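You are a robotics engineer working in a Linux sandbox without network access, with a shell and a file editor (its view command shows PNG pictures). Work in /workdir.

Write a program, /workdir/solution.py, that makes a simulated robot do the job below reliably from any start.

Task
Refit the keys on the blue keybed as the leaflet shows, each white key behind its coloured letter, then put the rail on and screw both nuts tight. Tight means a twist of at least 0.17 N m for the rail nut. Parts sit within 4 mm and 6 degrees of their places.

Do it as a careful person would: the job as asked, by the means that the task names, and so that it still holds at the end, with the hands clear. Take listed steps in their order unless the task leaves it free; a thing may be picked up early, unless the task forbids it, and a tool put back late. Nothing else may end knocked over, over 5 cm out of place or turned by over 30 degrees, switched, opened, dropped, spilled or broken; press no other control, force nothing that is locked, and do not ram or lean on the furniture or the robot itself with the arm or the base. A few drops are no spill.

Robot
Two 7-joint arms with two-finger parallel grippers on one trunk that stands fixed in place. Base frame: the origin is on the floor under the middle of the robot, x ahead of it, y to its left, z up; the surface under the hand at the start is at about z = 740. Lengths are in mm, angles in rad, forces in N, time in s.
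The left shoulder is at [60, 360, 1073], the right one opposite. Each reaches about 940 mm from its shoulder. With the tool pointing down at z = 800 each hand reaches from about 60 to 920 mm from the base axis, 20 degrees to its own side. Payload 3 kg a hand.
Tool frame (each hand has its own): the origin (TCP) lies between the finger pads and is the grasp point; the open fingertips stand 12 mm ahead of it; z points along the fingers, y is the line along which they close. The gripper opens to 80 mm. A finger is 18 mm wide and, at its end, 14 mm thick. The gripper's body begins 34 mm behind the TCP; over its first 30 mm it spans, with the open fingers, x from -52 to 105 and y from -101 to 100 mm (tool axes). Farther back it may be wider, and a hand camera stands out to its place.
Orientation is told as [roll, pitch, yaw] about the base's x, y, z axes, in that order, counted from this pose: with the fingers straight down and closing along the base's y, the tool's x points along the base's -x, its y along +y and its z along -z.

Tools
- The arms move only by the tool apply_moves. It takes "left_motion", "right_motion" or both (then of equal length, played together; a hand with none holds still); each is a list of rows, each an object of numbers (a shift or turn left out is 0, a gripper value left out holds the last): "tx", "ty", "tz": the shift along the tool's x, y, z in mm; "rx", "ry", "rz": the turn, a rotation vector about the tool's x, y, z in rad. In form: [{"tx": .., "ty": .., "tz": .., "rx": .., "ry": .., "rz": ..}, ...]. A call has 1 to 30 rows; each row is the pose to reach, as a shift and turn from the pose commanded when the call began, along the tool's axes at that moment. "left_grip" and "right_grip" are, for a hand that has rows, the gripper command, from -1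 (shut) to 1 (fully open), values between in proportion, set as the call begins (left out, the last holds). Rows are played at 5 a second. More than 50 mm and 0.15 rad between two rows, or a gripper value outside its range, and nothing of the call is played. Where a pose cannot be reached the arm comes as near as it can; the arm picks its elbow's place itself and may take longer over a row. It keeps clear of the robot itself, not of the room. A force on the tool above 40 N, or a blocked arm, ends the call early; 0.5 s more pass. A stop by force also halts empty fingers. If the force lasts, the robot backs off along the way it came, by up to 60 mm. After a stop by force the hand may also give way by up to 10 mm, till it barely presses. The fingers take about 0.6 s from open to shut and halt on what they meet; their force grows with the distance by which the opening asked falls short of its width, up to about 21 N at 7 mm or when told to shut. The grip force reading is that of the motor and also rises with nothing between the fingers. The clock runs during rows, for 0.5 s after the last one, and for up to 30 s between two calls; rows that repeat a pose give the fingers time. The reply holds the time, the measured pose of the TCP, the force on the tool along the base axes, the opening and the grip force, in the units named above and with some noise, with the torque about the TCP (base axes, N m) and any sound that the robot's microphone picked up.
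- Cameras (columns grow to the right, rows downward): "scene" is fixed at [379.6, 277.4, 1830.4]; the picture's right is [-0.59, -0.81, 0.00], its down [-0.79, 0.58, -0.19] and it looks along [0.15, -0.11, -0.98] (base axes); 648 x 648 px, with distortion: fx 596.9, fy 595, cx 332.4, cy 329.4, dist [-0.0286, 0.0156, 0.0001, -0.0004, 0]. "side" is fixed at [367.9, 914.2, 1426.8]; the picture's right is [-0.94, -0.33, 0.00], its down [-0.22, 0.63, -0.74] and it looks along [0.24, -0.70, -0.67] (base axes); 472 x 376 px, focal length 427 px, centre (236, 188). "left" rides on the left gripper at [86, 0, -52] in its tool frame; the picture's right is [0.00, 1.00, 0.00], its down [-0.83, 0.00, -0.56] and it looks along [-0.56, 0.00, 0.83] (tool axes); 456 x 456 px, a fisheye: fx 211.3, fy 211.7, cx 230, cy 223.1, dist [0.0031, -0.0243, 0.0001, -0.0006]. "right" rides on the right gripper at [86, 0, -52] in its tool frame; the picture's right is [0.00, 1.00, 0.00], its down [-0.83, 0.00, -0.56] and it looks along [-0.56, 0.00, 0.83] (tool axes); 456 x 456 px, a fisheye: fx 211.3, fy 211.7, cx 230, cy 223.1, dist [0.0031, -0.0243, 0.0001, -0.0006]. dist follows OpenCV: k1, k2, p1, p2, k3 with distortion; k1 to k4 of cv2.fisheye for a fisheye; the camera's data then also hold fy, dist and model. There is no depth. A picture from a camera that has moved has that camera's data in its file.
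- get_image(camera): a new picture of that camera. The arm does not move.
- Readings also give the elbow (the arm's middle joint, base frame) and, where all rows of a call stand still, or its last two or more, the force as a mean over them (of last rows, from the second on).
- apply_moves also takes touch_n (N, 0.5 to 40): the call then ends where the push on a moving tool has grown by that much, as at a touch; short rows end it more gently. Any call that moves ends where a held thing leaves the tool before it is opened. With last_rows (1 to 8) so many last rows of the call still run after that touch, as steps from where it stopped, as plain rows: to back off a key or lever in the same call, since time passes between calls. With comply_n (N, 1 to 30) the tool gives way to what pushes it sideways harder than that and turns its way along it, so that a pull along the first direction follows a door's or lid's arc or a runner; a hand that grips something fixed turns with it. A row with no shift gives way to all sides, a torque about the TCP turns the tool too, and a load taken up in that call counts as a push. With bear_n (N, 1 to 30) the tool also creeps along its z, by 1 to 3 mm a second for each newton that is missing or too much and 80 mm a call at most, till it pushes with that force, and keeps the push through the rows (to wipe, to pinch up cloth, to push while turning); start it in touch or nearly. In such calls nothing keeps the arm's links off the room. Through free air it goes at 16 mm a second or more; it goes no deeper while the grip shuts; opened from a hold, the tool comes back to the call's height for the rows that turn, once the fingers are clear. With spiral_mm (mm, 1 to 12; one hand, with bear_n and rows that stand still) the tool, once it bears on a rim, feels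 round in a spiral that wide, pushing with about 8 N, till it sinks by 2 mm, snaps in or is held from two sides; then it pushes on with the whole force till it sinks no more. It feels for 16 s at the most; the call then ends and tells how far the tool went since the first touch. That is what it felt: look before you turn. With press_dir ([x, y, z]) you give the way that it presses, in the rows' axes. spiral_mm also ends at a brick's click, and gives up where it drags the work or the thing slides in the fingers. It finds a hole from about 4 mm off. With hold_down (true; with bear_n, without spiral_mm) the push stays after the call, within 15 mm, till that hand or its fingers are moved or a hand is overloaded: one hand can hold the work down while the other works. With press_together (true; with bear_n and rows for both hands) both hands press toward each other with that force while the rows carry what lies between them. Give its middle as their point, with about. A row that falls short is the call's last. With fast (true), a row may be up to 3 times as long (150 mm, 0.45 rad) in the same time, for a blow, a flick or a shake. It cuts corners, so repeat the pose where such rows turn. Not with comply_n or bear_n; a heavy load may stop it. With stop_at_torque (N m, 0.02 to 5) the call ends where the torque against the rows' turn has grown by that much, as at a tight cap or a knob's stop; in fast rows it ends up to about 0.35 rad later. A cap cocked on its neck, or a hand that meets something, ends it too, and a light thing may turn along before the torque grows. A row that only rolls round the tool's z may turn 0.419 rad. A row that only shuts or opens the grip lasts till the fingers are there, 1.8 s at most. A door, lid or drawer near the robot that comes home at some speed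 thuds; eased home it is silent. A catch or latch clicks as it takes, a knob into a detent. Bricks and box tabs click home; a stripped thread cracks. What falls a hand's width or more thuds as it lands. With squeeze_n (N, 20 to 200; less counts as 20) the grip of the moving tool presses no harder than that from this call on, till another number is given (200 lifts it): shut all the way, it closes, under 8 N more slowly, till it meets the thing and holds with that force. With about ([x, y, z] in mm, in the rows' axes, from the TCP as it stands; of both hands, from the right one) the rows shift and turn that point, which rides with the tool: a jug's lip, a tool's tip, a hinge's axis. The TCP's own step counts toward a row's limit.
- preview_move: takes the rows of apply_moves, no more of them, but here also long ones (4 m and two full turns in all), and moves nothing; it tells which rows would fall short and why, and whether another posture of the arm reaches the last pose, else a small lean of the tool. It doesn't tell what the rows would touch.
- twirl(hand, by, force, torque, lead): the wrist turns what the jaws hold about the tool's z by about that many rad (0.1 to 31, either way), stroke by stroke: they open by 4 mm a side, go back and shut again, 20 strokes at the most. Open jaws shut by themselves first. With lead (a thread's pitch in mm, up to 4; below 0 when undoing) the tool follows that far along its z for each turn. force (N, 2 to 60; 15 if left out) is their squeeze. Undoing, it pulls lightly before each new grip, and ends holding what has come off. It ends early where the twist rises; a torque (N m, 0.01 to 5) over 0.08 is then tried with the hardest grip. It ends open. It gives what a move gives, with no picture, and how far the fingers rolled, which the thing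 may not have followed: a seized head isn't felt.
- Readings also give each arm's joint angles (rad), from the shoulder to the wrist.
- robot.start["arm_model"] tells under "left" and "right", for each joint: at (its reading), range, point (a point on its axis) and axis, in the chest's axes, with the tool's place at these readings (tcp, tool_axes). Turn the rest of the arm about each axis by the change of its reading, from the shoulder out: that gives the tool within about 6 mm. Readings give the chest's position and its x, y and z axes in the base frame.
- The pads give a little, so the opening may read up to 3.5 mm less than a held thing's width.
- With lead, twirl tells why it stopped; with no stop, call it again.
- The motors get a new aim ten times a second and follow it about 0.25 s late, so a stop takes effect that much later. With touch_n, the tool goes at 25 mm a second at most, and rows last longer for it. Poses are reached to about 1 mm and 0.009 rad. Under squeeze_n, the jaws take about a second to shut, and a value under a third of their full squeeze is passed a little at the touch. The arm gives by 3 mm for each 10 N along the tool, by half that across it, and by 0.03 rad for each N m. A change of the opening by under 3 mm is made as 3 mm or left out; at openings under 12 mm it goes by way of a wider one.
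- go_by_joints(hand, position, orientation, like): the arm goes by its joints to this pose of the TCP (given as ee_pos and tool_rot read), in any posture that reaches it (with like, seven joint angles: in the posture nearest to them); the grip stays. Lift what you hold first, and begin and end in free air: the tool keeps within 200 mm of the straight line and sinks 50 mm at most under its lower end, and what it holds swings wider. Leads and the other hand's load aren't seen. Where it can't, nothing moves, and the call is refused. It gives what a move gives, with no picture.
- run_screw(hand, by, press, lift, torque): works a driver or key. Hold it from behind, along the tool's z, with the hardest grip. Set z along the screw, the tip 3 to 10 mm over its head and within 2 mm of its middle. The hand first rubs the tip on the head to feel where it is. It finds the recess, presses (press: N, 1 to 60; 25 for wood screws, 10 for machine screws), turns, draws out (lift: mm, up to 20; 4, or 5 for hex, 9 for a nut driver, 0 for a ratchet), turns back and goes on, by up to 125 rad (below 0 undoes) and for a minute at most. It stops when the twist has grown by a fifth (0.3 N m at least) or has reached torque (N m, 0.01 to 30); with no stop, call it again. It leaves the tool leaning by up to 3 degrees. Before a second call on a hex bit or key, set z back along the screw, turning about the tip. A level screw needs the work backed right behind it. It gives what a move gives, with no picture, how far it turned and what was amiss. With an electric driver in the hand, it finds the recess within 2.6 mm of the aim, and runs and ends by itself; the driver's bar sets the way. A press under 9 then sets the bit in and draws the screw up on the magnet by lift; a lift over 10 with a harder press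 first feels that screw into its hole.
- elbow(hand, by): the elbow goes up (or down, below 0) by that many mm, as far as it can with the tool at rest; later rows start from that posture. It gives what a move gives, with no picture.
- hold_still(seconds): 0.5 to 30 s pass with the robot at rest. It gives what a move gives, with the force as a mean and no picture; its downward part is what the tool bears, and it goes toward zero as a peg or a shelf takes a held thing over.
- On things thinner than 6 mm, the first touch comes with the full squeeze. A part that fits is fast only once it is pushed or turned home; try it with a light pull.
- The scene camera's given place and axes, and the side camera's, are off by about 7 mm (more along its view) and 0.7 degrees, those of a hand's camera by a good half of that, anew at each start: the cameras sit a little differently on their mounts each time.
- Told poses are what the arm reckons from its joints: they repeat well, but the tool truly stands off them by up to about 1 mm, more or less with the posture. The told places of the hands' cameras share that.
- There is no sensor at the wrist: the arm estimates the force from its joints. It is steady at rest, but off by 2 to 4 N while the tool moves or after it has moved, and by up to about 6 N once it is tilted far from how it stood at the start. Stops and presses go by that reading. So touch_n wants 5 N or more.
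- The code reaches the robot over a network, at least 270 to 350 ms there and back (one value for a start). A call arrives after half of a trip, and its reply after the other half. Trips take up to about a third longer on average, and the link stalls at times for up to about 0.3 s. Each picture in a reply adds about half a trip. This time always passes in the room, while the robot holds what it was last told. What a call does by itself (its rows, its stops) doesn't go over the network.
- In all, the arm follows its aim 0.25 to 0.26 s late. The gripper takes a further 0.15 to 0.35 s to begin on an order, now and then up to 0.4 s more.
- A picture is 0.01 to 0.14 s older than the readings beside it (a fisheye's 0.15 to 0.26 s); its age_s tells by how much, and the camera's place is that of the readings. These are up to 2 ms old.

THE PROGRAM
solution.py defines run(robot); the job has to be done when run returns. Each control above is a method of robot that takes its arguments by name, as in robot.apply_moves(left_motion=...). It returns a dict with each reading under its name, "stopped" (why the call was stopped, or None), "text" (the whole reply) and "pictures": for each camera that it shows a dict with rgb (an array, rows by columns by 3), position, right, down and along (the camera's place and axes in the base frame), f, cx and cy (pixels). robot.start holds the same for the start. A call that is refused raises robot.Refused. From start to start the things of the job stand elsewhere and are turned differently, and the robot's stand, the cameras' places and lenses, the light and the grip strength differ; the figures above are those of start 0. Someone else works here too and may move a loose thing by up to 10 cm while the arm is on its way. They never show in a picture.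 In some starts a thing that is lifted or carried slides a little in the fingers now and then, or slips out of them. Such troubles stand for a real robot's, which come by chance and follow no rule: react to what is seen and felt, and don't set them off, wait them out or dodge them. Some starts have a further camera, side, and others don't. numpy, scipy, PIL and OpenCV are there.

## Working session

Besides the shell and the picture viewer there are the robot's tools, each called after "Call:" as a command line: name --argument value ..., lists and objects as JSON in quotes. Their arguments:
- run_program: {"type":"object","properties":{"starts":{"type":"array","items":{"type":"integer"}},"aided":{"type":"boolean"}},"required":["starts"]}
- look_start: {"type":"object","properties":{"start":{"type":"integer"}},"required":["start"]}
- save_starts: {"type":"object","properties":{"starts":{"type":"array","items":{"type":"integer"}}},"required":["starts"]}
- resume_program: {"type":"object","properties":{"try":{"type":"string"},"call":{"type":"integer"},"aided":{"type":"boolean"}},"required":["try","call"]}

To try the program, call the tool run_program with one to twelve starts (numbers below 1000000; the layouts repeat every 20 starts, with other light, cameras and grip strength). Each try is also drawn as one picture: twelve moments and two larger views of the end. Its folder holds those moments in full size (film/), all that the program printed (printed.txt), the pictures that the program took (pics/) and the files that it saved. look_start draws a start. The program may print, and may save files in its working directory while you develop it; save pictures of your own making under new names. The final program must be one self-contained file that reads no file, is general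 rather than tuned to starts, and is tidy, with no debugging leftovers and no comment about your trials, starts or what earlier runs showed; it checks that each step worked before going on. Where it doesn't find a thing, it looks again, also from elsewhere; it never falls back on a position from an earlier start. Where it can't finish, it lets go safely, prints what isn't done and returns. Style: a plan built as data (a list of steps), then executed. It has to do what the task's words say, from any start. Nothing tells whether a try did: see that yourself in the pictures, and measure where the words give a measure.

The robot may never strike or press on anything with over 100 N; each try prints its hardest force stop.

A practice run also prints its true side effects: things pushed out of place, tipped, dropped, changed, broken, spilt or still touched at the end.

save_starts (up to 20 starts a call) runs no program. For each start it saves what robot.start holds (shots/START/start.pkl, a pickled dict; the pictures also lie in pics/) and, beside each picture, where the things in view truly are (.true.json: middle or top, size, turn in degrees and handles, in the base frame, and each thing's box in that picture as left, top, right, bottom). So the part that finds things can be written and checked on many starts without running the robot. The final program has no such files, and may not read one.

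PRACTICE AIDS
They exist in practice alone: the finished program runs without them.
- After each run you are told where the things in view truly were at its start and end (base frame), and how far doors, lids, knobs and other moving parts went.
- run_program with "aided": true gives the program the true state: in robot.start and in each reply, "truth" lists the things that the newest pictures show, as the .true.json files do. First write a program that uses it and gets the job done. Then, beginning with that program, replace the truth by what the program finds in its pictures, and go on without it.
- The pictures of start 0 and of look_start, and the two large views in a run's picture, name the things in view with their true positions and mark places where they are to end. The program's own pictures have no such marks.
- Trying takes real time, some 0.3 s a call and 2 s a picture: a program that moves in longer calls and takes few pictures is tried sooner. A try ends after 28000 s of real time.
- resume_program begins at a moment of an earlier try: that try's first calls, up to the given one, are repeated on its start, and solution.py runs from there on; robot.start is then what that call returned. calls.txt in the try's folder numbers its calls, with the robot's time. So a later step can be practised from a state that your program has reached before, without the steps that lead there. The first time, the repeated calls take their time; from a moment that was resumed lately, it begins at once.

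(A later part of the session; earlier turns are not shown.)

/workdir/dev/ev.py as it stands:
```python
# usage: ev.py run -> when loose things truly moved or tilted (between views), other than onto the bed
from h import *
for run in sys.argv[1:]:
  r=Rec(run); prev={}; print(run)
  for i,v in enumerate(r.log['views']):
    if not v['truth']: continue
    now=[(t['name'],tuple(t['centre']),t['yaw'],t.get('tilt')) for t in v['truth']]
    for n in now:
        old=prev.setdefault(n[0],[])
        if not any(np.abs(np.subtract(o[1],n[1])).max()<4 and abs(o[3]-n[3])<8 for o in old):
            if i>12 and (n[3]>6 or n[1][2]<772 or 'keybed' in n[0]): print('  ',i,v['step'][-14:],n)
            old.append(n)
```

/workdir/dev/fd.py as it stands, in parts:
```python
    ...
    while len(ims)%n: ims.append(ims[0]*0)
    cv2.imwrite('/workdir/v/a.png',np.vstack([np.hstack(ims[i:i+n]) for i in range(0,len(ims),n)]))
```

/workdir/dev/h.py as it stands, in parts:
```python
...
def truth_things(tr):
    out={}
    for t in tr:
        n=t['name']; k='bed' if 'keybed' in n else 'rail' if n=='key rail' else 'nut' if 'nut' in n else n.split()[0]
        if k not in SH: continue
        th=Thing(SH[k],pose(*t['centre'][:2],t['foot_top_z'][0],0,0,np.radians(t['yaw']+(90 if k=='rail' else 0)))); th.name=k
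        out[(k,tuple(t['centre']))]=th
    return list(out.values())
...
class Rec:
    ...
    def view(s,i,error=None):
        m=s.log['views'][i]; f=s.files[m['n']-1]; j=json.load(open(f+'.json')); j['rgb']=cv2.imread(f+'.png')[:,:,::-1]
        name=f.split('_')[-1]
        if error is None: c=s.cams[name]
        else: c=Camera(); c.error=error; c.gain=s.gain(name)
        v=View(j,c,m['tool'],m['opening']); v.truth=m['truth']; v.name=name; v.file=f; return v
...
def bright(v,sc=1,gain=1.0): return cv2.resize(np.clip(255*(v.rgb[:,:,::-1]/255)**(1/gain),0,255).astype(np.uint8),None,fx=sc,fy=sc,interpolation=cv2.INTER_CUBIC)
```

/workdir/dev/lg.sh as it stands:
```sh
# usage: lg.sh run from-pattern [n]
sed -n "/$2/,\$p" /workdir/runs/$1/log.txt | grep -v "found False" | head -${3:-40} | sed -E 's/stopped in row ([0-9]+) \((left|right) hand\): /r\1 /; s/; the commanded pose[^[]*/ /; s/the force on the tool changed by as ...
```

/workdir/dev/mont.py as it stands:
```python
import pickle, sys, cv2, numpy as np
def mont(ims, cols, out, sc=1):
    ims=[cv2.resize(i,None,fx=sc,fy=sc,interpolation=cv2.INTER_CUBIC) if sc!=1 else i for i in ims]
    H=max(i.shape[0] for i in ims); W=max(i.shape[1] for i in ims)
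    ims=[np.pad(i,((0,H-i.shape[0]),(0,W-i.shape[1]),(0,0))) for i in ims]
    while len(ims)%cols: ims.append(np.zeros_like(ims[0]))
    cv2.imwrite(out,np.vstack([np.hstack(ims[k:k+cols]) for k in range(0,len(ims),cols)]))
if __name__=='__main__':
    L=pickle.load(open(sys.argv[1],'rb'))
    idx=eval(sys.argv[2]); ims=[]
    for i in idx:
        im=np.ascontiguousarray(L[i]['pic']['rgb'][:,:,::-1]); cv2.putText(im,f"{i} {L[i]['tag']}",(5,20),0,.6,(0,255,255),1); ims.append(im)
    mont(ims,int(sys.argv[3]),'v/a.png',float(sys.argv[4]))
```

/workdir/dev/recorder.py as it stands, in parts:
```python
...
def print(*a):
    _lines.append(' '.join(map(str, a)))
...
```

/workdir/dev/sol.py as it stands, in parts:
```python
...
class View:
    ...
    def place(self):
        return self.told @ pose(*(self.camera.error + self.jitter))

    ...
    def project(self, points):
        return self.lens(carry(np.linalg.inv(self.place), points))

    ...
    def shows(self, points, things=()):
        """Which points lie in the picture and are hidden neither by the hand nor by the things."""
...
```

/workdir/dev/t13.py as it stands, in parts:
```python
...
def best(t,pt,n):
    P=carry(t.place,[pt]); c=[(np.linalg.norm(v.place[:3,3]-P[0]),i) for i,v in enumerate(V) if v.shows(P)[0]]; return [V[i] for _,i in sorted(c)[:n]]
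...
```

Call:
run_program --starts '[60,61,62,66,67,71,72,75]' --aided true

```text
start 60: the program ran to its end; ended at 1455 s after 581 calls; force stops 0; side effects: none; picture: runs/020_start60/film.png
truly, at the start (base frame, mm): blue keybed middle [689.0, 142.0, 781.0], turned -94.0 degrees; red dot key middle [620.0, -127.0, 759.0], turned -90.0 degrees; black key middle [631.0, 516.0, 764.0], turned -91.0 degrees; orange dot key middle [604.0, 470.0, 759.0], turned -91.0 degrees; black key middle [646.0, -80.0, 764.0], turned -90.0 degrees; yellow dot key middle [600.0, 329.0, 759.0], turned -91.0 degrees; green dot key middle [620.0, -267.0, 759.0], turned -90.0 degrees; black key middle [627.0, 375.0, 764.0], turned -91.0 degrees; teal dot key middle [640.0, 581.0, 759.0], turned -90.0 degrees; black key middle [646.0, -221.0, 764.0], turned -90.0 degrees; blue dot key middle [643.0, -31.0, 759.0], turned 85.0 degrees; black key middle [780.0, -94.0, 764.0], turned 0.0 degrees; purple dot key middle [609.0, -168.0, 759.0], turned 88.0 degrees; pink dot key middle [602.0, 423.0, 759.0], turned -91.0 degrees; key rail middle [763.0, 443.0, 763.0], turned -91.0 degrees; rail nut middle [780.0, -210.0, 756.0], turned -90.0 degrees
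truly, at the end (base frame, mm): blue keybed middle [689.0, 141.0, 781.0], turned -94.0 degrees; red dot key middle [701.0, 222.0, 777.0], turned -93.0 degrees; black key middle [726.0, 211.0, 782.0], turned -94.0 degrees; orange dot key middle [700.0, 199.0, 777.0], turned -93.0 degrees; black key middle [722.0, 142.0, 782.0], turned -93.0 degrees; yellow dot key middle [698.0, 176.0, 777.0], turned -93.0 degrees; green dot key middle [696.0, 152.0, 777.0], turned -94.0 degrees; black key middle [725.0, 183.0, 782.0], turned -94.0 degrees; teal dot key middle [696.0, 129.0, 777.0], turned -94.0 degrees; black key middle [720.0, 89.0, 782.0], turned -94.0 degrees; blue dot key middle [693.0, 105.0, 777.0], turned -94.0 degrees; black key middle [721.0, 115.0, 782.0], turned -94.0 degrees; purple dot key middle [692.0, 82.0, 777.0], turned -93.0 degrees; pink dot key middle [691.0, 59.0, 777.0], turned -94.0 degrees; key rail middle [770.0, 135.0, 805.0], turned -94.0 degrees; rail nut middle [778.0, 244.0, 818.0], turned -103.0 degrees
fit the white key E: the part slipped out of the fingers
fit the black key G sharp: the part slipped out of the fingers
fit the black key A sharp: the part slipped out of the fingers
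fit the black key A sharp: the fingers met something beside the part
put the right nut on: the part slipped out of the fingers
Done: all
real 2106 cpu 154

start 61: the program ran to its end; ended at 968 s after 433 calls; force stops 0; side effects: none; picture: runs/020_start61/film.png
truly, at the start (base frame, mm): blue keybed middle [749.0, 195.0, 781.0], turned -95.0 degrees; red dot key middle [670.0, -77.0, 759.0], turned -90.0 degrees; black key middle [671.0, 578.0, 764.0], turned -88.0 degrees; orange dot key middle [647.0, 531.0, 759.0], turned -88.0 degrees; black key middle [696.0, -30.0, 764.0], turned -90.0 degrees; yellow dot key middle [651.0, 390.0, 759.0], turned -88.0 degrees; green dot key middle [670.0, -218.0, 759.0], turned -90.0 degrees; black key middle [675.0, 437.0, 764.0], turned -88.0 degrees; teal dot key middle [644.0, 625.0, 759.0], turned -88.0 degrees; black key middle [696.0, -171.0, 764.0], turned -90.0 degrees; blue dot key middle [670.0, 17.0, 759.0], turned -90.0 degrees; black key middle [830.0, -44.0, 764.0], turned 0.0 degrees; purple dot key middle [670.0, -124.0, 759.0], turned -90.0 degrees; pink dot key middle [648.0, 484.0, 759.0], turned -88.0 degrees; key rail middle [807.0, 512.0, 763.0], turned -88.0 degrees; rail nut middle [830.0, -160.0, 756.0], turned -90.0 degrees
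truly, at the end (base frame, mm): blue keybed middle [732.0, 197.0, 781.0], turned -101.0 degrees; red dot key middle [755.0, 276.0, 777.0], turned -101.0 degrees; black key middle [779.0, 261.0, 782.0], turned -101.0 degrees; orange dot key middle [750.0, 253.0, 777.0], turned -101.0 degrees; black key middle [766.0, 194.0, 782.0], turned -101.0 degrees; yellow dot key middle [746.0, 230.0, 777.0], turned -101.0 degrees; green dot key middle [741.0, 207.0, 777.0], turned -101.0 degrees; black key middle [774.0, 234.0, 782.0], turned -101.0 degrees; teal dot key middle [736.0, 184.0, 777.0], turned -101.0 degrees; black key middle [761.0, 167.0, 782.0], turned -102.0 degrees; blue dot key middle [732.0, 161.0, 777.0], turned -101.0 degrees; black key middle [781.0, 4.0, 755.0], turned -157.0 degrees; purple dot key middle [727.0, 138.0, 777.0], turned -101.0 degrees; pink dot key middle [724.0, 115.0, 777.0], turned -101.0 degrees; key rail middle [807.0, 512.0, 763.0], turned -88.0 degrees; rail nut middle [830.0, -160.0, 756.0], turned -90.0 degrees
 the black key G sharp: the part slipped out of the fingers
fit the black key G sharp: the part is not where it was
fit the black key G sharp: the part is not where it was
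fit the black key A sharp: the part is not to be seen
fit the black key A sharp: the part is not to be seen
fit the black key A sharp: the part is not to be seen
fit the black key A sharp: there is no free place for the part
fit the black key A sharp: there is no free place for the part
fit the black key A sharp: there is no free place for the part
fit the black key A sharp: there is no free place for the part
fit the black key A sharp: there is no free place for the part
Not done: fit the black key A sharp; check the keys
real 1689 cpu 398

start 62: the program ran to its end; ended at 1355 s after 618 calls; force stops 0; side effects: none; picture: runs/020_start62/film.png
truly, at the start (base frame, mm): blue keybed middle [651.0, 1.0, 781.0], turned -96.0 degrees; red dot key middle [570.0, -277.0, 759.0], turned -90.0 degrees; black key middle [596.0, 370.0, 764.0], turned -90.0 degrees; orange dot key middle [570.0, 323.0, 759.0], turned -90.0 degrees; black key middle [596.0, -230.0, 764.0], turned -90.0 degrees; yellow dot key middle [570.0, 182.0, 759.0], turned -90.0 degrees; green dot key middle [571.0, -420.0, 759.0], turned 83.0 degrees; black key middle [596.0, 229.0, 764.0], turned -90.0 degrees; teal dot key middle [570.0, 417.0, 759.0], turned -90.0 degrees; black key middle [596.0, -371.0, 764.0], turned -90.0 degrees; blue dot key middle [570.0, -183.0, 759.0], turned -90.0 degrees; black key middle [730.0, -244.0, 764.0], turned 0.0 degrees; purple dot key middle [570.0, -324.0, 759.0], turned -90.0 degrees; pink dot key middle [570.0, 276.0, 759.0], turned -90.0 degrees; key rail middle [730.0, 300.0, 763.0], turned -90.0 degrees; rail nut middle [730.0, -360.0, 756.0], turned -90.0 degrees
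truly, at the end (base frame, mm): blue keybed middle [650.0, 0.0, 781.0], turned -96.0 degrees; red dot key middle [665.0, 82.0, 777.0], turned -96.0 degrees; black key middle [691.0, 70.0, 782.0], turned -96.0 degrees; orange dot key middle [663.0, 58.0, 777.0], turned -96.0 degrees; black key middle [679.0, -53.0, 782.0], turned -96.0 degrees; yellow dot key middle [661.0, 35.0, 777.0], turned -96.0 degrees; green dot key middle [659.0, 12.0, 777.0], turned -96.0 degrees; black key middle [688.0, 41.0, 782.0], turned -96.0 degrees; teal dot key middle [656.0, -12.0, 777.0], turned -96.0 degrees; black key middle [682.0, -26.0, 782.0], turned -96.0 degrees; blue dot key middle [654.0, -35.0, 777.0], turned -96.0 degrees; black key middle [685.0, 0.0, 782.0], turned -95.0 degrees; purple dot key middle [652.0, -59.0, 777.0], turned -96.0 degrees; pink dot key middle [650.0, -82.0, 777.0], turned -96.0 degrees; key rail middle [732.0, -8.0, 805.0], turned -96.0 degrees; rail nut middle [728.0, -386.0, 760.0], turned 131.0 degrees
ngers
fit the white key G: the part slipped out of the fingers
fit the black key G sharp: the part slipped out of the fingers
fit the white key A: the part is not to be seen
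put the left nut on: the part slipped out of the fingers
put the right nut on: the part cannot be taken where it lies
put the right nut on: the part is not to be seen
put the right nut on: the part is not to be seen
put the right nut on: the part is not to be seen
put the right nut on: the part is not to be seen
put the right nut on: the part is not to be seen
put the right nut on: the part is not to be seen
put the right nut on: there is no free place for the part
Not done: put the right nut on; screw the left nut tight
real 1777 cpu 306

start 66: the program ran to its end; ended at 1114 s after 486 calls; force stops 0; side effects: none; picture: runs/020_start66/film.png
truly, at the start (base frame, mm): blue keybed middle [626.0, 61.0, 781.0], turned -90.0 degrees; red dot key middle [570.0, -227.0, 759.0], turned -90.0 degrees; black key middle [596.0, 421.0, 764.0], turned -90.0 degrees; orange dot key middle [570.0, 374.0, 759.0], turned -90.0 degrees; black key middle [596.0, -180.0, 764.0], turned -90.0 degrees; yellow dot key middle [570.0, 233.0, 759.0], turned -90.0 degrees; green dot key middle [570.0, -367.0, 759.0], turned -90.0 degrees; black key middle [596.0, 280.0, 764.0], turned -90.0 degrees; teal dot key middle [570.0, 468.0, 759.0], turned -90.0 degrees; black key middle [596.0, -321.0, 764.0], turned -90.0 degrees; blue dot key middle [570.0, -133.0, 759.0], turned -90.0 degrees; black key middle [730.0, -194.0, 764.0], turned 0.0 degrees; purple dot key middle [570.0, -274.0, 759.0], turned -90.0 degrees; pink dot key middle [570.0, 327.0, 759.0], turned -90.0 degrees; key rail middle [730.0, 350.0, 763.0], turned -90.0 degrees; rail nut middle [730.0, -310.0, 756.0], turned -90.0 degrees
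truly, at the end (base frame, mm): blue keybed middle [626.0, 61.0, 781.0], turned -90.0 degrees; red dot key middle [632.0, 143.0, 777.0], turned -89.0 degrees; black key middle [658.0, 134.0, 782.0], turned -89.0 degrees; orange dot key middle [633.0, 120.0, 777.0], turned -90.0 degrees; black key middle [595.0, -49.0, 764.0], turned -90.0 degrees; yellow dot key middle [633.0, 96.0, 777.0], turned -90.0 degrees; green dot key middle [633.0, 73.0, 777.0], turned -90.0 degrees; black key middle [660.0, 106.0, 782.0], turned -89.0 degrees; teal dot key middle [634.0, 50.0, 777.0], turned -90.0 degrees; black key middle [659.0, 64.0, 782.0], turned -90.0 degrees; blue dot key middle [633.0, 26.0, 777.0], turned -90.0 degrees; black key middle [659.0, 38.0, 782.0], turned -90.0 degrees; purple dot key middle [634.0, 2.0, 777.0], turned -90.0 degrees; pink dot key middle [634.0, -21.0, 777.0], turned -90.0 degrees; key rail middle [730.0, 350.0, 763.0], turned -90.0 degrees; rail nut middle [730.0, -310.0, 756.0], turned -90.0 degrees
fit the white key D: the part slipped out of the fingers
fit the white key D: the part slipped out of the fingers
fit the black key G sharp: the part slipped out of the fingers
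fit the black key A sharp: the part is not to be seen
fit the black key A sharp: the part cannot be taken where it lies
fit the black key A sharp: the part is not to be seen
fit the black key A sharp: the part is not to be seen
fit the black key A sharp: the part is not to be seen
fit the black key A sharp: the part cannot be taken where it lies
fit the black key A sharp: the part is not to be seen
fit the black key A sharp: the part is not to be seen
Not done: fit the black key A sharp; check the keys
real 1824 cpu 514

start 67: the program ran to its end; ended at 1151 s after 470 calls; force stops 0; side effects: none; picture: runs/020_start67/film.png
truly, at the start (base frame, mm): blue keybed middle [587.0, 197.0, 781.0], turned 8.0 degrees; red dot key middle [510.0, -78.0, 759.0], turned -90.0 degrees; black key middle [529.0, 568.0, 764.0], turned -90.0 degrees; orange dot key middle [503.0, 521.0, 759.0], turned -90.0 degrees; black key middle [536.0, -31.0, 764.0], turned -90.0 degrees; yellow dot key middle [504.0, 380.0, 759.0], turned -90.0 degrees; green dot key middle [509.0, -219.0, 759.0], turned -90.0 degrees; black key middle [530.0, 427.0, 764.0], turned -90.0 degrees; teal dot key middle [503.0, 615.0, 759.0], turned -90.0 degrees; black key middle [536.0, -172.0, 764.0], turned -90.0 degrees; blue dot key middle [510.0, 16.0, 759.0], turned -90.0 degrees; black key middle [670.0, -46.0, 764.0], turned 0.0 degrees; purple dot key middle [510.0, -125.0, 759.0], turned -90.0 degrees; pink dot key middle [504.0, 474.0, 759.0], turned -90.0 degrees; key rail middle [663.0, 498.0, 763.0], turned -90.0 degrees; rail nut middle [670.0, -162.0, 756.0], turned -90.0 degrees
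truly, at the end (base frame, mm): blue keybed middle [587.0, 197.0, 781.0], turned 8.0 degrees; red dot key middle [504.0, 193.0, 777.0], turned 8.0 degrees; black key middle [538.0, 225.0, 782.0], turned 8.0 degrees; orange dot key middle [528.0, 196.0, 777.0], turned 8.0 degrees; black key middle [579.0, 231.0, 782.0], turned 8.0 degrees; yellow dot key middle [551.0, 200.0, 777.0], turned 8.0 degrees; green dot key middle [574.0, 203.0, 777.0], turned 8.0 degrees; black key middle [552.0, 321.0, 746.0], turned 140.0 degrees; teal dot key middle [597.0, 206.0, 777.0], turned 8.0 degrees; black key middle [606.0, 233.0, 782.0], turned 8.0 degrees; blue dot key middle [621.0, 210.0, 777.0], turned 8.0 degrees; black key middle [510.0, 221.0, 782.0], turned 8.0 degrees; purple dot key middle [644.0, 213.0, 777.0], turned 8.0 degrees; pink dot key middle [667.0, 216.0, 777.0], turned 8.0 degrees; key rail middle [663.0, 498.0, 763.0], turned -90.0 degrees; rail nut middle [670.0, -162.0, 756.0], turned -90.0 degrees
fit the white key C: the part slipped out of the fingers
fit the black key F sharp: the part slipped out of the fingers
fit the black key A sharp: the part is not to be seen
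fit the black key A sharp: the part cannot be taken where it lies
fit the black key A sharp: the part is not to be seen
fit the black key A sharp: the part is not to be seen
fit the black key A sharp: the part is not to be seen
fit the black key A sharp: the part cannot be taken where it lies
fit the black key A sharp: the part is not to be seen
fit the black key A sharp: the part cannot be taken where it lies
Not done: fit the black key A sharp; check the keys
real 1790 cpu 505

start 71: the program ran to its end; ended at 1271 s after 503 calls; force stops 0; side effects: none; picture: runs/020_start71/film.png
truly, at the start (base frame, mm): blue keybed middle [604.0, 214.0, 781.0], turned -88.0 degrees; red dot key middle [520.0, -77.0, 759.0], turned -90.0 degrees; black key middle [576.0, 570.0, 764.0], turned -96.0 degrees; orange dot key middle [523.0, 530.0, 759.0], turned -92.0 degrees; black key middle [546.0, -30.0, 764.0], turned -90.0 degrees; yellow dot key middle [517.0, 389.0, 759.0], turned -92.0 degrees; green dot key middle [520.0, -218.0, 759.0], turned -90.0 degrees; black key middle [545.0, 435.0, 764.0], turned -92.0 degrees; teal dot key middle [526.0, 624.0, 759.0], turned -92.0 degrees; black key middle [546.0, -171.0, 764.0], turned -90.0 degrees; blue dot key middle [520.0, 17.0, 759.0], turned -90.0 degrees; black key middle [680.0, -44.0, 764.0], turned 0.0 degrees; purple dot key middle [520.0, -124.0, 759.0], turned -90.0 degrees; pink dot key middle [521.0, 483.0, 759.0], turned -92.0 degrees; key rail middle [682.0, 501.0, 763.0], turned -92.0 degrees; rail nut middle [680.0, -160.0, 756.0], turned -90.0 degrees
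truly, at the end (base frame, mm): blue keybed middle [604.0, 214.0, 781.0], turned -88.0 degrees; red dot key middle [609.0, 296.0, 777.0], turned -88.0 degrees; black key middle [634.0, 288.0, 782.0], turned -88.0 degrees; orange dot key middle [610.0, 273.0, 777.0], turned -88.0 degrees; black key middle [637.0, 260.0, 782.0], turned -88.0 degrees; yellow dot key middle [611.0, 249.0, 777.0], turned -88.0 degrees; green dot key middle [611.0, 226.0, 777.0], turned -88.0 degrees; black key middle [640.0, 165.0, 782.0], turned -88.0 degrees; teal dot key middle [612.0, 202.0, 777.0], turned -88.0 degrees; black key middle [637.0, 218.0, 782.0], turned -88.0 degrees; blue dot key middle [612.0, 179.0, 777.0], turned -88.0 degrees; black key middle [639.0, 191.0, 782.0], turned -88.0 degrees; purple dot key middle [613.0, 156.0, 777.0], turned -88.0 degrees; pink dot key middle [614.0, 132.0, 777.0], turned -88.0 degrees; key rail middle [686.0, 216.0, 805.0], turned -88.0 degrees; rail nut middle [683.0, 324.0, 818.0], turned -93.0 degrees
fit the white key B: the part slipped out of the fingers
fit the black key D sharp: the part slipped out of the fingers
put the rail on: the part slipped out of the fingers
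Done: all
real 1800 cpu 113

start 72: the program ran to its end; ended at 694 s after 258 calls; force stops 0; side effects: none; picture: runs/020_start72/film.png
truly, at the start (base frame, mm): blue keybed middle [560.0, -17.0, 781.0], turned -91.0 degrees; red dot key middle [520.0, -277.0, 759.0], turned -90.0 degrees; black key middle [527.0, 369.0, 764.0], turned -91.0 degrees; orange dot key middle [499.0, 323.0, 759.0], turned -91.0 degrees; black key middle [546.0, -230.0, 764.0], turned -90.0 degrees; yellow dot key middle [496.0, 182.0, 759.0], turned -91.0 degrees; green dot key middle [520.0, -417.0, 759.0], turned -90.0 degrees; black key middle [523.0, 228.0, 764.0], turned -91.0 degrees; teal dot key middle [502.0, 417.0, 759.0], turned -91.0 degrees; black key middle [533.0, -375.0, 764.0], turned 92.0 degrees; blue dot key middle [520.0, -183.0, 759.0], turned -90.0 degrees; black key middle [680.0, -244.0, 764.0], turned 0.0 degrees; purple dot key middle [520.0, -324.0, 759.0], turned -90.0 degrees; pink dot key middle [498.0, 276.0, 759.0], turned -91.0 degrees; key rail middle [659.0, 296.0, 763.0], turned -91.0 degrees; rail nut middle [680.0, -360.0, 756.0], turned -90.0 degrees
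truly, at the end (base frame, mm): blue keybed middle [560.0, -17.0, 781.0], turned -91.0 degrees; red dot key middle [570.0, 65.0, 777.0], turned -91.0 degrees; black key middle [527.0, 369.0, 764.0], turned -91.0 degrees; orange dot key middle [506.0, 174.0, 779.0], turned -91.0 degrees; black key middle [546.0, -229.0, 764.0], turned -90.0 degrees; yellow dot key middle [496.0, 182.0, 759.0], turned -91.0 degrees; green dot key middle [520.0, -417.0, 759.0], turned -90.0 degrees; black key middle [523.0, 228.0, 764.0], turned -91.0 degrees; teal dot key middle [502.0, 417.0, 759.0], turned -91.0 degrees; black key middle [533.0, -375.0, 764.0], turned 92.0 degrees; blue dot key middle [520.0, -182.0, 759.0], turned -90.0 degrees; black key middle [680.0, -244.0, 764.0], turned 0.0 degrees; purple dot key middle [520.0, -323.0, 759.0], turned -90.0 degrees; pink dot key middle [498.0, 276.0, 759.0], turned -91.0 degrees; key rail middle [659.0, 296.0, 763.0], turned -91.0 degrees; rail nut middle [680.0, -360.0, 756.0], turned -90.0 degrees
fit the white key D: the part slipped out of the fingers
fit the white key D: the part is not to be seen
fit the white key D: the part is not to be seen
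fit the white key D: the part is not to be seen
fit the white key D: the part is not to be seen
fit the white key D: the part is not to be seen
fit the white key D: the part is not to be seen
fit the white key D: the part is not to be seen
Not done: fit the white key D; fit the white key E
real 1514 cpu 567

start 75: the program ran to its end; ended at 1505 s after 586 calls; force stops 0; side effects: none; picture: runs/020_start75/film.png
truly, at the start (base frame, mm): blue keybed middle [692.0, 101.0, 781.0], turned -88.0 degrees; red dot key middle [620.0, -177.0, 759.0], turned -90.0 degrees; black key middle [618.0, 474.0, 764.0], turned -87.0 degrees; orange dot key middle [594.0, 426.0, 759.0], turned -87.0 degrees; black key middle [646.0, -130.0, 764.0], turned -90.0 degrees; yellow dot key middle [600.0, 285.0, 759.0], turned -87.0 degrees; green dot key middle [620.0, -318.0, 759.0], turned -90.0 degrees; black key middle [624.0, 333.0, 764.0], turned -87.0 degrees; teal dot key middle [590.0, 520.0, 759.0], turned -87.0 degrees; black key middle [646.0, -271.0, 764.0], turned -90.0 degrees; blue dot key middle [620.0, -83.0, 759.0], turned -90.0 degrees; black key middle [780.0, -144.0, 764.0], turned 0.0 degrees; purple dot key middle [620.0, -224.0, 759.0], turned -90.0 degrees; pink dot key middle [596.0, 379.0, 759.0], turned -87.0 degrees; key rail middle [755.0, 410.0, 763.0], turned -87.0 degrees; rail nut middle [780.0, -260.0, 756.0], turned -90.0 degrees
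truly, at the end (base frame, mm): blue keybed middle [684.0, 98.0, 781.0], turned -92.0 degrees; red dot key middle [694.0, 180.0, 777.0], turned -92.0 degrees; black key middle [720.0, 169.0, 782.0], turned -92.0 degrees; orange dot key middle [694.0, 156.0, 777.0], turned -92.0 degrees; black key middle [717.0, 46.0, 782.0], turned -91.0 degrees; yellow dot key middle [693.0, 132.0, 777.0], turned -92.0 degrees; green dot key middle [692.0, 109.0, 777.0], turned -92.0 degrees; black key middle [720.0, 141.0, 782.0], turned -92.0 degrees; teal dot key middle [691.0, 86.0, 777.0], turned -92.0 degrees; black key middle [717.0, 73.0, 782.0], turned -92.0 degrees; blue dot key middle [690.0, 62.0, 777.0], turned -92.0 degrees; black key middle [717.0, 100.0, 782.0], turned -92.0 degrees; purple dot key middle [689.0, 38.0, 777.0], turned -92.0 degrees; pink dot key middle [689.0, 15.0, 777.0], turned -92.0 degrees; key rail middle [767.0, 94.0, 805.0], turned -92.0 degrees; rail nut middle [770.0, 203.0, 818.0], turned -97.0 degrees
fit the white key G: the part slipped out of the fingers
fit the black key F sharp: the part slipped out of the fingers
put the rail on: the part slipped out of the fingers
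Done: all
real 2173 cpu 161
```

```bash
cd /workdir; grep -h "^  twist" runs/020_*/log.txt; cat > dev/where.py <<'E'
# usage: where.py run:x,y,z ... -> the best recorded late view of that point
from h import *
ims=[]
for a in sys.argv[1:]:
    run,p=a.split(':'); r=Rec(run); p=np.array(eval(p),float); n=len(r.log['views']); best=[]
    for i in range(max(1,n-30),n):
        m=r.log['views'][i]
        if m['tool'] is None: continue
        v=r.view(i,m['error']); ray=v.place[:3,3]-p
        if v.shows(p[None])[0]: best.append((np.linalg.norm(ray)+.5*np.linalg.norm(v.project(p[None])[0]-228),i,v))
    _,i,v=min(best,key=lambda b:b[0]); c=(v.project(p[None])[0]*2).astype(int).clip(225,912-225)
    im=bright(v,2,1.3)[c[1]-225:c[1]+225,c[0]-225:c[0]+225].copy(); cv2.putText(im,f'{run[-2:]} v{i}',(5,20),0,0.7,(0,255,255),2); ims.append(im)
    print(run,[(t['name'],t['centre'],t['yaw'],t['tilt'],t['foot_top_z']) for t in v.truth if np.linalg.norm(t['centre']-p)<6])
n=min(3,len(ims))
while len(ims)%n: ims.append(ims[0]*0)
cv2.imwrite('/workdir/v/a.png',np.vstack([np.hstack(ims[i:i+n]) for i in range(0,len(ims),n)]))
E
cd dev; python3 where.py 020_start61:781,4,755 020_start62:728,-386,760 020_start66:595,-49,764 020_start67:552,321,746 020_start72:506,174,779
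```

```text
  twist left nut [0.38, 0.27] [0.0, -0.03, 0.15, 0.03] [0.12, 0.13]
  twist left nut [0.13, 0.09] [0.55, 0.26, 0.39, 0.28] [0.23, 0.24]
  twist right nut [0.03, -0.02] [0.35, 0.23, 0.25, 0.14] [0.07, 0.07]
  twist right nut [0.34, 0.28] [0.06, 0.0, -0.01, -0.06] [-0.13, -0.13]
  twist left nut [0.17, 0.27] [0.59, 0.36, 0.23, 0.18] [-0.05, -0.06]
  twist left nut [0.25, 0.03] [0.45, 0.32, 0.2, 0.27] [-0.07, -0.06]
  twist right nut [-0.01, 0.29] [0.11, 0.04, 0.0, 0.09] [0.18, 0.18]
  twist right nut [-0.03, 0.01] [0.36, 0.16, 0.15, 0.0] [0.04, 0.04]
  twist left nut [-0.03, -0.12] [0.2, 0.15, 0.08, 0.08] [0.07, 0.05]
  twist left nut [0.04, -0.01] [0.14, -0.05, -0.02, 0.01] [-0.1, -0.11]
  twist right nut [0.11, 0.06] [0.11, 0.08, 0.07, 0.09] [0.13, 0.12]
  twist right nut [0.05, 0.09] [0.2, 0.11, 0.08, 0.05] [-0.13, -0.14]
020_start61 [('black key', [781.0, 4.0, 755.0], -157.0, 90, [749.0, 761.0])]
020_start62 [('rail nut', [728.0, -386.0, 760.0], 131.0, 90, [744.0, 776.0])]
020_start66 [('black key', [595.0, -49.0, 764.0], -90.0, 89, [758.0, 771.0])]
020_start67 [('black key', [552.0, 321.0, 746.0], 140.0, 90, [740.0, 752.0])]
020_start72 [('orange dot key', [506.0, 174.0, 779.0], -91.0, 0, [769.0, 789.0])]
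```

View /workdir/v/a.png

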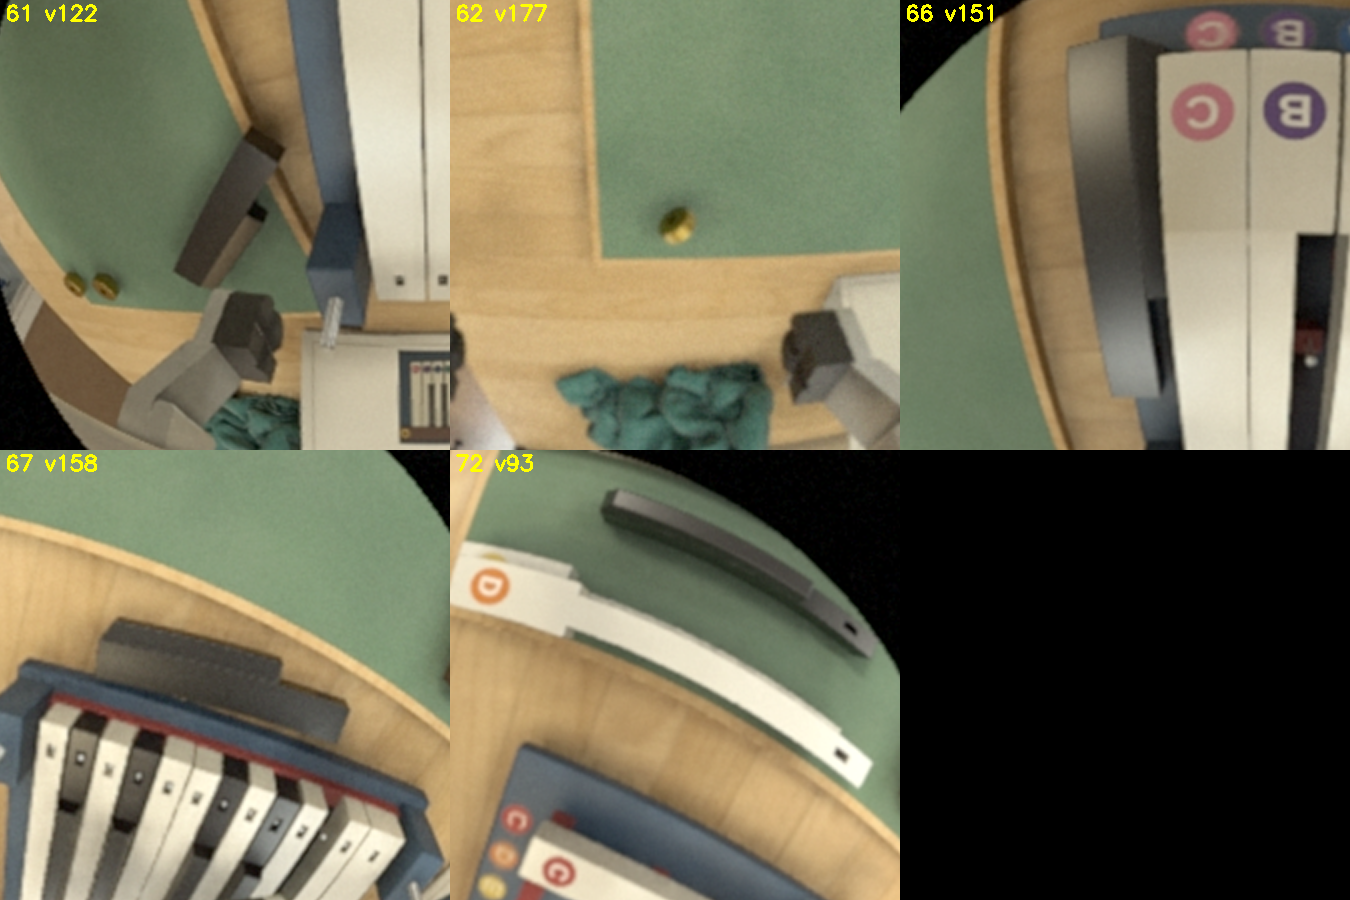

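```bash
cd /workdir; F='found True|^fit|^put|DROP|look again|aside|review'; bash dev/lg.sh 020_start61 "DROP G sharp" 200 | grep -E "$F" | grep -vE "^fit[a-zA-Z ]* [0-9]" | head -26 | cut -c1-110; echo; grep -A7 "DROP D" runs/020_start72/log.txt | cut -c1-110;  echo; bash dev/lg.sh 020_start62 "DROP G sharp" 100 | grep -E "$F" | head -12| cut -c1-110
```

```text
 DROP G sharp 7 16 [770. -17. 789.]
fit the black key G sharp: the part slipped out of the fingers
 look again [749.002 -10.938 789.456]
 found True black [768. -5. 756.] roll 1.59 pitch 0 65 0.9 1.0
 aside to [674.036 1.256 749.644] 1.57 quarters (1, np.float64(0.017779309457519155)) left [0. 57. -25.39 0.43
fit the black key G sharp: the part is not where it was
 look again [768.363 -5.148 755.903]
 found True black [768. -5. 756.] roll 1.59 pitch 0 27 0.91 1.0
 aside to [673.482 1.399 749.585] 1.57 quarters (1, np.float64(0.014833672553986377)) left [0. 57. -25.39 0.43
fit the black key G sharp: the part is not where it was
 look again [767.851 -4.699 756.079]
 aside to [653.213 -1.206 749.452] 1.57 quarters (0, np.float64(-0.007194549273551463)) right [0. 34.2 -23.5 0
fit the black key A sharp: the part is not to be seen
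 look again None
fit the black key A sharp: the part is not to be seen
 look again None
fit the black key A sharp: the part is not to be seen
 look again None
 found True black [792. 14. 756.] roll 1.56 pitch 0 19 0.59 0.75
fit the black key A sharp: there is no free place for the part
fit the black key A sharp: there is no free place for the part
fit the black key A sharp: there is no free place for the part
fit the black key A sharp: there is no free place for the part
fit the black key A sharp: there is no free place for the part

  DROP D 11 21 [506. 174. 795.]
fit the white key D: the part slipped out of the fingers
fit the white key D 1 139
  look again [507.43  154.869 799.788]
fit the white key D: the part is not to be seen
fit the white key D 2 154
  look again None
fit the white key D: the part is not to be seen

 DROP G sharp 21 24 [612. -24. 797.]
fit the black key G sharp: the part slipped out of the fingers
fit the black key G sharp 1 572
 look again [631.162 -21.118 800.311]
 review: off A (np.float64(0.42), -9, np.float64(0.9))
 found True black [614. -23. 788.] roll 0 pitch 0 42 0.71 1.0
fit the white key A 1 601
fit the white key A: the part is not to be seen
fit the white key A 2 601
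 look again None
 review: on A (np.float64(0.92), 21, np.float64(0.7))
fit the black key G sharp 2 648
```

```bash
cd /workdir; python3 dev/ev.py 020_start60 020_start61 020_start62 020_start66 020_start67 020_start71 020_start75 | sed -E "s/\.0//g; s/ (dot )?key'/'/" | cut -c1-90; grep -h DROP runs/020_*/log.txt | wc -l;  grep -h "down:" runs/020_*/log.txt | awk '{gsub(/[\[\]]/," "); if ($7< -2.5 && $3>0) n++; m++} END {print n, m}'
```

```text
020_start60
   70 ck key G sharp ('black', (661, -37, 764), 88, 0)
   81 ck key A sharp ('black', (648, -41, 755), 104, 90)
   97 ck key A sharp ('black', (525, 6, 961), 112, 52)
   98 ck key A sharp ('black', (544, 61, 755), -180, 0)
   111 he left nut on ('rail nut', (688, -48, 756), -97, 0)
020_start61
   14 d within reach ('blue keybed', (732, 197, 781), -101, 0)
   67 ck key G sharp ('black', (781, 4, 755), -156, 90)
   89 ck key G sharp ('black', (654, -1, 764), 90, 0)
020_start62
   14 he white key C ('red', (621, -256, 759), -90, 0)
   21 he white key C ('red', (490, -55, 750), 0, 0)
   31 he white key E ('yellow', (575, 161, 759), -91, 0)
   46 he white key G ('teal', (587, 186, 759), -94, 0)
   93 ck key G sharp ('black', (493, -27, 755), 0, 0)
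   109 he left nut on ('rail nut', (728, -386, 760), 130, 90)
020_start66
   20 he white key D ('orange', (571, 379, 759), -89, 0)
   25 he white key D ('orange', (581, 362, 759), -97, 0)
   74 ck key G sharp ('black', (595, -49, 764), -90, 89)
020_start67
   23 he white key C ('red', (416, 194, 750), 0, 0)
   67 ck key F sharp ('black', (552, 321, 746), 140, 90)
020_start71
   39 he white key B ('purple', (553, 116, 770), -89, 10)
   47 he white key B ('purple', (429, 138, 750), 0, 0)
   61 ck key D sharp ('black', (542, 405, 755), 67, 90)
   79 ck key A sharp ('black', (523, 2, 960), -65, 47)
   80 ck key A sharp ('black', (454, 291, 755), 0, 0)
020_start75
   14 d within reach ('blue keybed', (684, 98, 781), -92, 0)
   33 he white key G ('teal', (653, 73, 780), -3, 89)
   41 he white key G ('teal', (539, 0, 962), -78, 45)
   42 he white key G ('teal', (532, 37, 750), 0, 0)
   68 ck key F sharp ('black', (645, -107, 755), 93, 90)
   85 ck key A sharp ('black', (512, 1, 962), 96, 43)
   86 ck key A sharp ('black', (541, 26, 755), -180, 0)
   96 ut the rail on ('key rail', (756, 389, 763), -88, 0)
   106 he left nut on ('rail nut', (684, -93, 756), -99, 0)
18
2 102
```

```bash
cd /workdir; ls; wc -l src/*.py; ls runs | tail -20; cat build.py; cat dev/x_drop.py
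```

```text
build.py
dev
pics
runs
shots
solution.py
src
src_011
src_013
src_019
start0
v
   49 src/a_head.py
  249 src/b_shapes.py
  303 src/c_vision.py
  221 src/d_bench.py
  305 src/e_arm.py
  573 src/f_job.py
 1700 total
015_start39
016_start39
017_start39
018_start39
019_start43
019_start44
019_start45
019_start48
019_start49
019_start50
019_start53
019_start54
020_start60
020_start61
020_start62
020_start66
020_start67
020_start71
020_start72
020_start75
import sys, glob, re
final = 'final' in sys.argv
src = ''.join(open(f).read() for f in sorted(glob.glob('/workdir/src/*.py')))
if final:
    src = ''.join(l for l in src.splitlines(True) if not l.rstrip().endswith('#D'))
    src = re.sub(r'\n{4,}', '\n\n\n', src)
open('/workdir/dev/sol.py', 'w').write(src)
for extra in sys.argv[1:]:
    if extra.endswith('.py'): src += open(extra).read()
if not final: src += open('/workdir/dev/recorder.py').read()
if 'lib' not in sys.argv: open('/workdir/solution.py', 'w').write(src.rstrip() + '\n')
print(len(src.splitlines()), 'lines')


# ---- development only: let go of parts in mid-carry, to try the recovery
_rng = None
_drops = {}
_move = Arm.move
def _mv(self, *targets, pace=45, opening=None):
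    step = _LOG_JOB[0].step
    if self.held and _drops.get(step.part) and step.action is Job.fit_part and np.linalg.norm(targets[-1][:2, 3] - self.place[:2, 3]) > 60:
        _drops[step.part] -= 1
        way = sum([self.between(a, b, pace) for a, b in zip([self.place] + list(targets), targets)], [])
        k = int(_rng.integers(2, len(way)))
        for i in range(0, k, 20): self.play([way[j] for j in range(i, min(k, i + 20))])
        roll = _rng.normal() * 0.12
        thing, self.held = self.held, None
        self.play([self.place @ pose(z=-4, rx=np.clip(roll, -.14, .14))] + [way[min(k, len(way) - 1)] @ pose(z=-4, rx=np.clip(roll, -.14, .14) * 0.5)], self.hold.width + 9) if np.linalg.norm(offset(self.place, way[min(k, len(way) - 1)])[3:]) < 0.07 else self.play(way[k:k + 2], self.hold.width + 9)
        print('  DROP', step.part, k, len(way), thing.place[:3, 3].round())
        self.held = thing
        self.grip(0)
    return _move(self, *targets, pace=pace, opening=opening)
Arm.move = _mv


def twist(job, name):
    arm = max(job.arms, key=lambda arm: (min(arm.spare(job.over_stud(arm, name)), 40), not arm.parked))
    tool = job.over_stud(arm, name)
    job.travel(arm, raised(tool, 28), 36); arm.settle(raised(tool, 20)); arm.feel(tool)
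    def tz(s): return job.robot.hold_still(seconds=s)[arm.name + '_torque'][2]
    for _ in range(2):
        arm.grip(0); a = [tz(2), tz(2)]
        arm.play([arm.place @ pose(rz=0.05 * k) for k in range(1, 6)]); b = [arm.reply[arm.name + '_torque'][2], tz(0.5), tz(2), tz(2)]
        arm.grip(36); print('  twist', name, a, b, [tz(2), tz(2)])


def run(robot):
    global _rng
    np.set_printoptions(precision=3, suppress=True, linewidth=200)
    _rng = np.random.default_rng(int(sum(robot.start['left_ee_pos']) * 10 + robot.start['pictures']['scene']['rgb'].sum()))
    names = list(PARTS)
    for n in [*_rng.choice(names[:8], DROPS[0], replace=False), *_rng.choice(names[8:13], DROPS[1], replace=False), *_rng.choice(names[13:], DROPS[2], replace=False)]: _drops[str(n)] = 1
    job = Job(robot)
    plan = PLAN if TWIST else PLAN[:-3] + PLAN[-1:]
    job.execute(plan)
    left = [step.title for step in plan if not job.is_done(step)]
    if not left and TWIST:
        for name in ('left nut', 'right nut'): twist(job, name)
    job.clear_hands()
    print('Not done: ' + '; '.join(left[:2]) if left else 'Done: all')
DROPS, TWIST = (1, 1, 1), True
```

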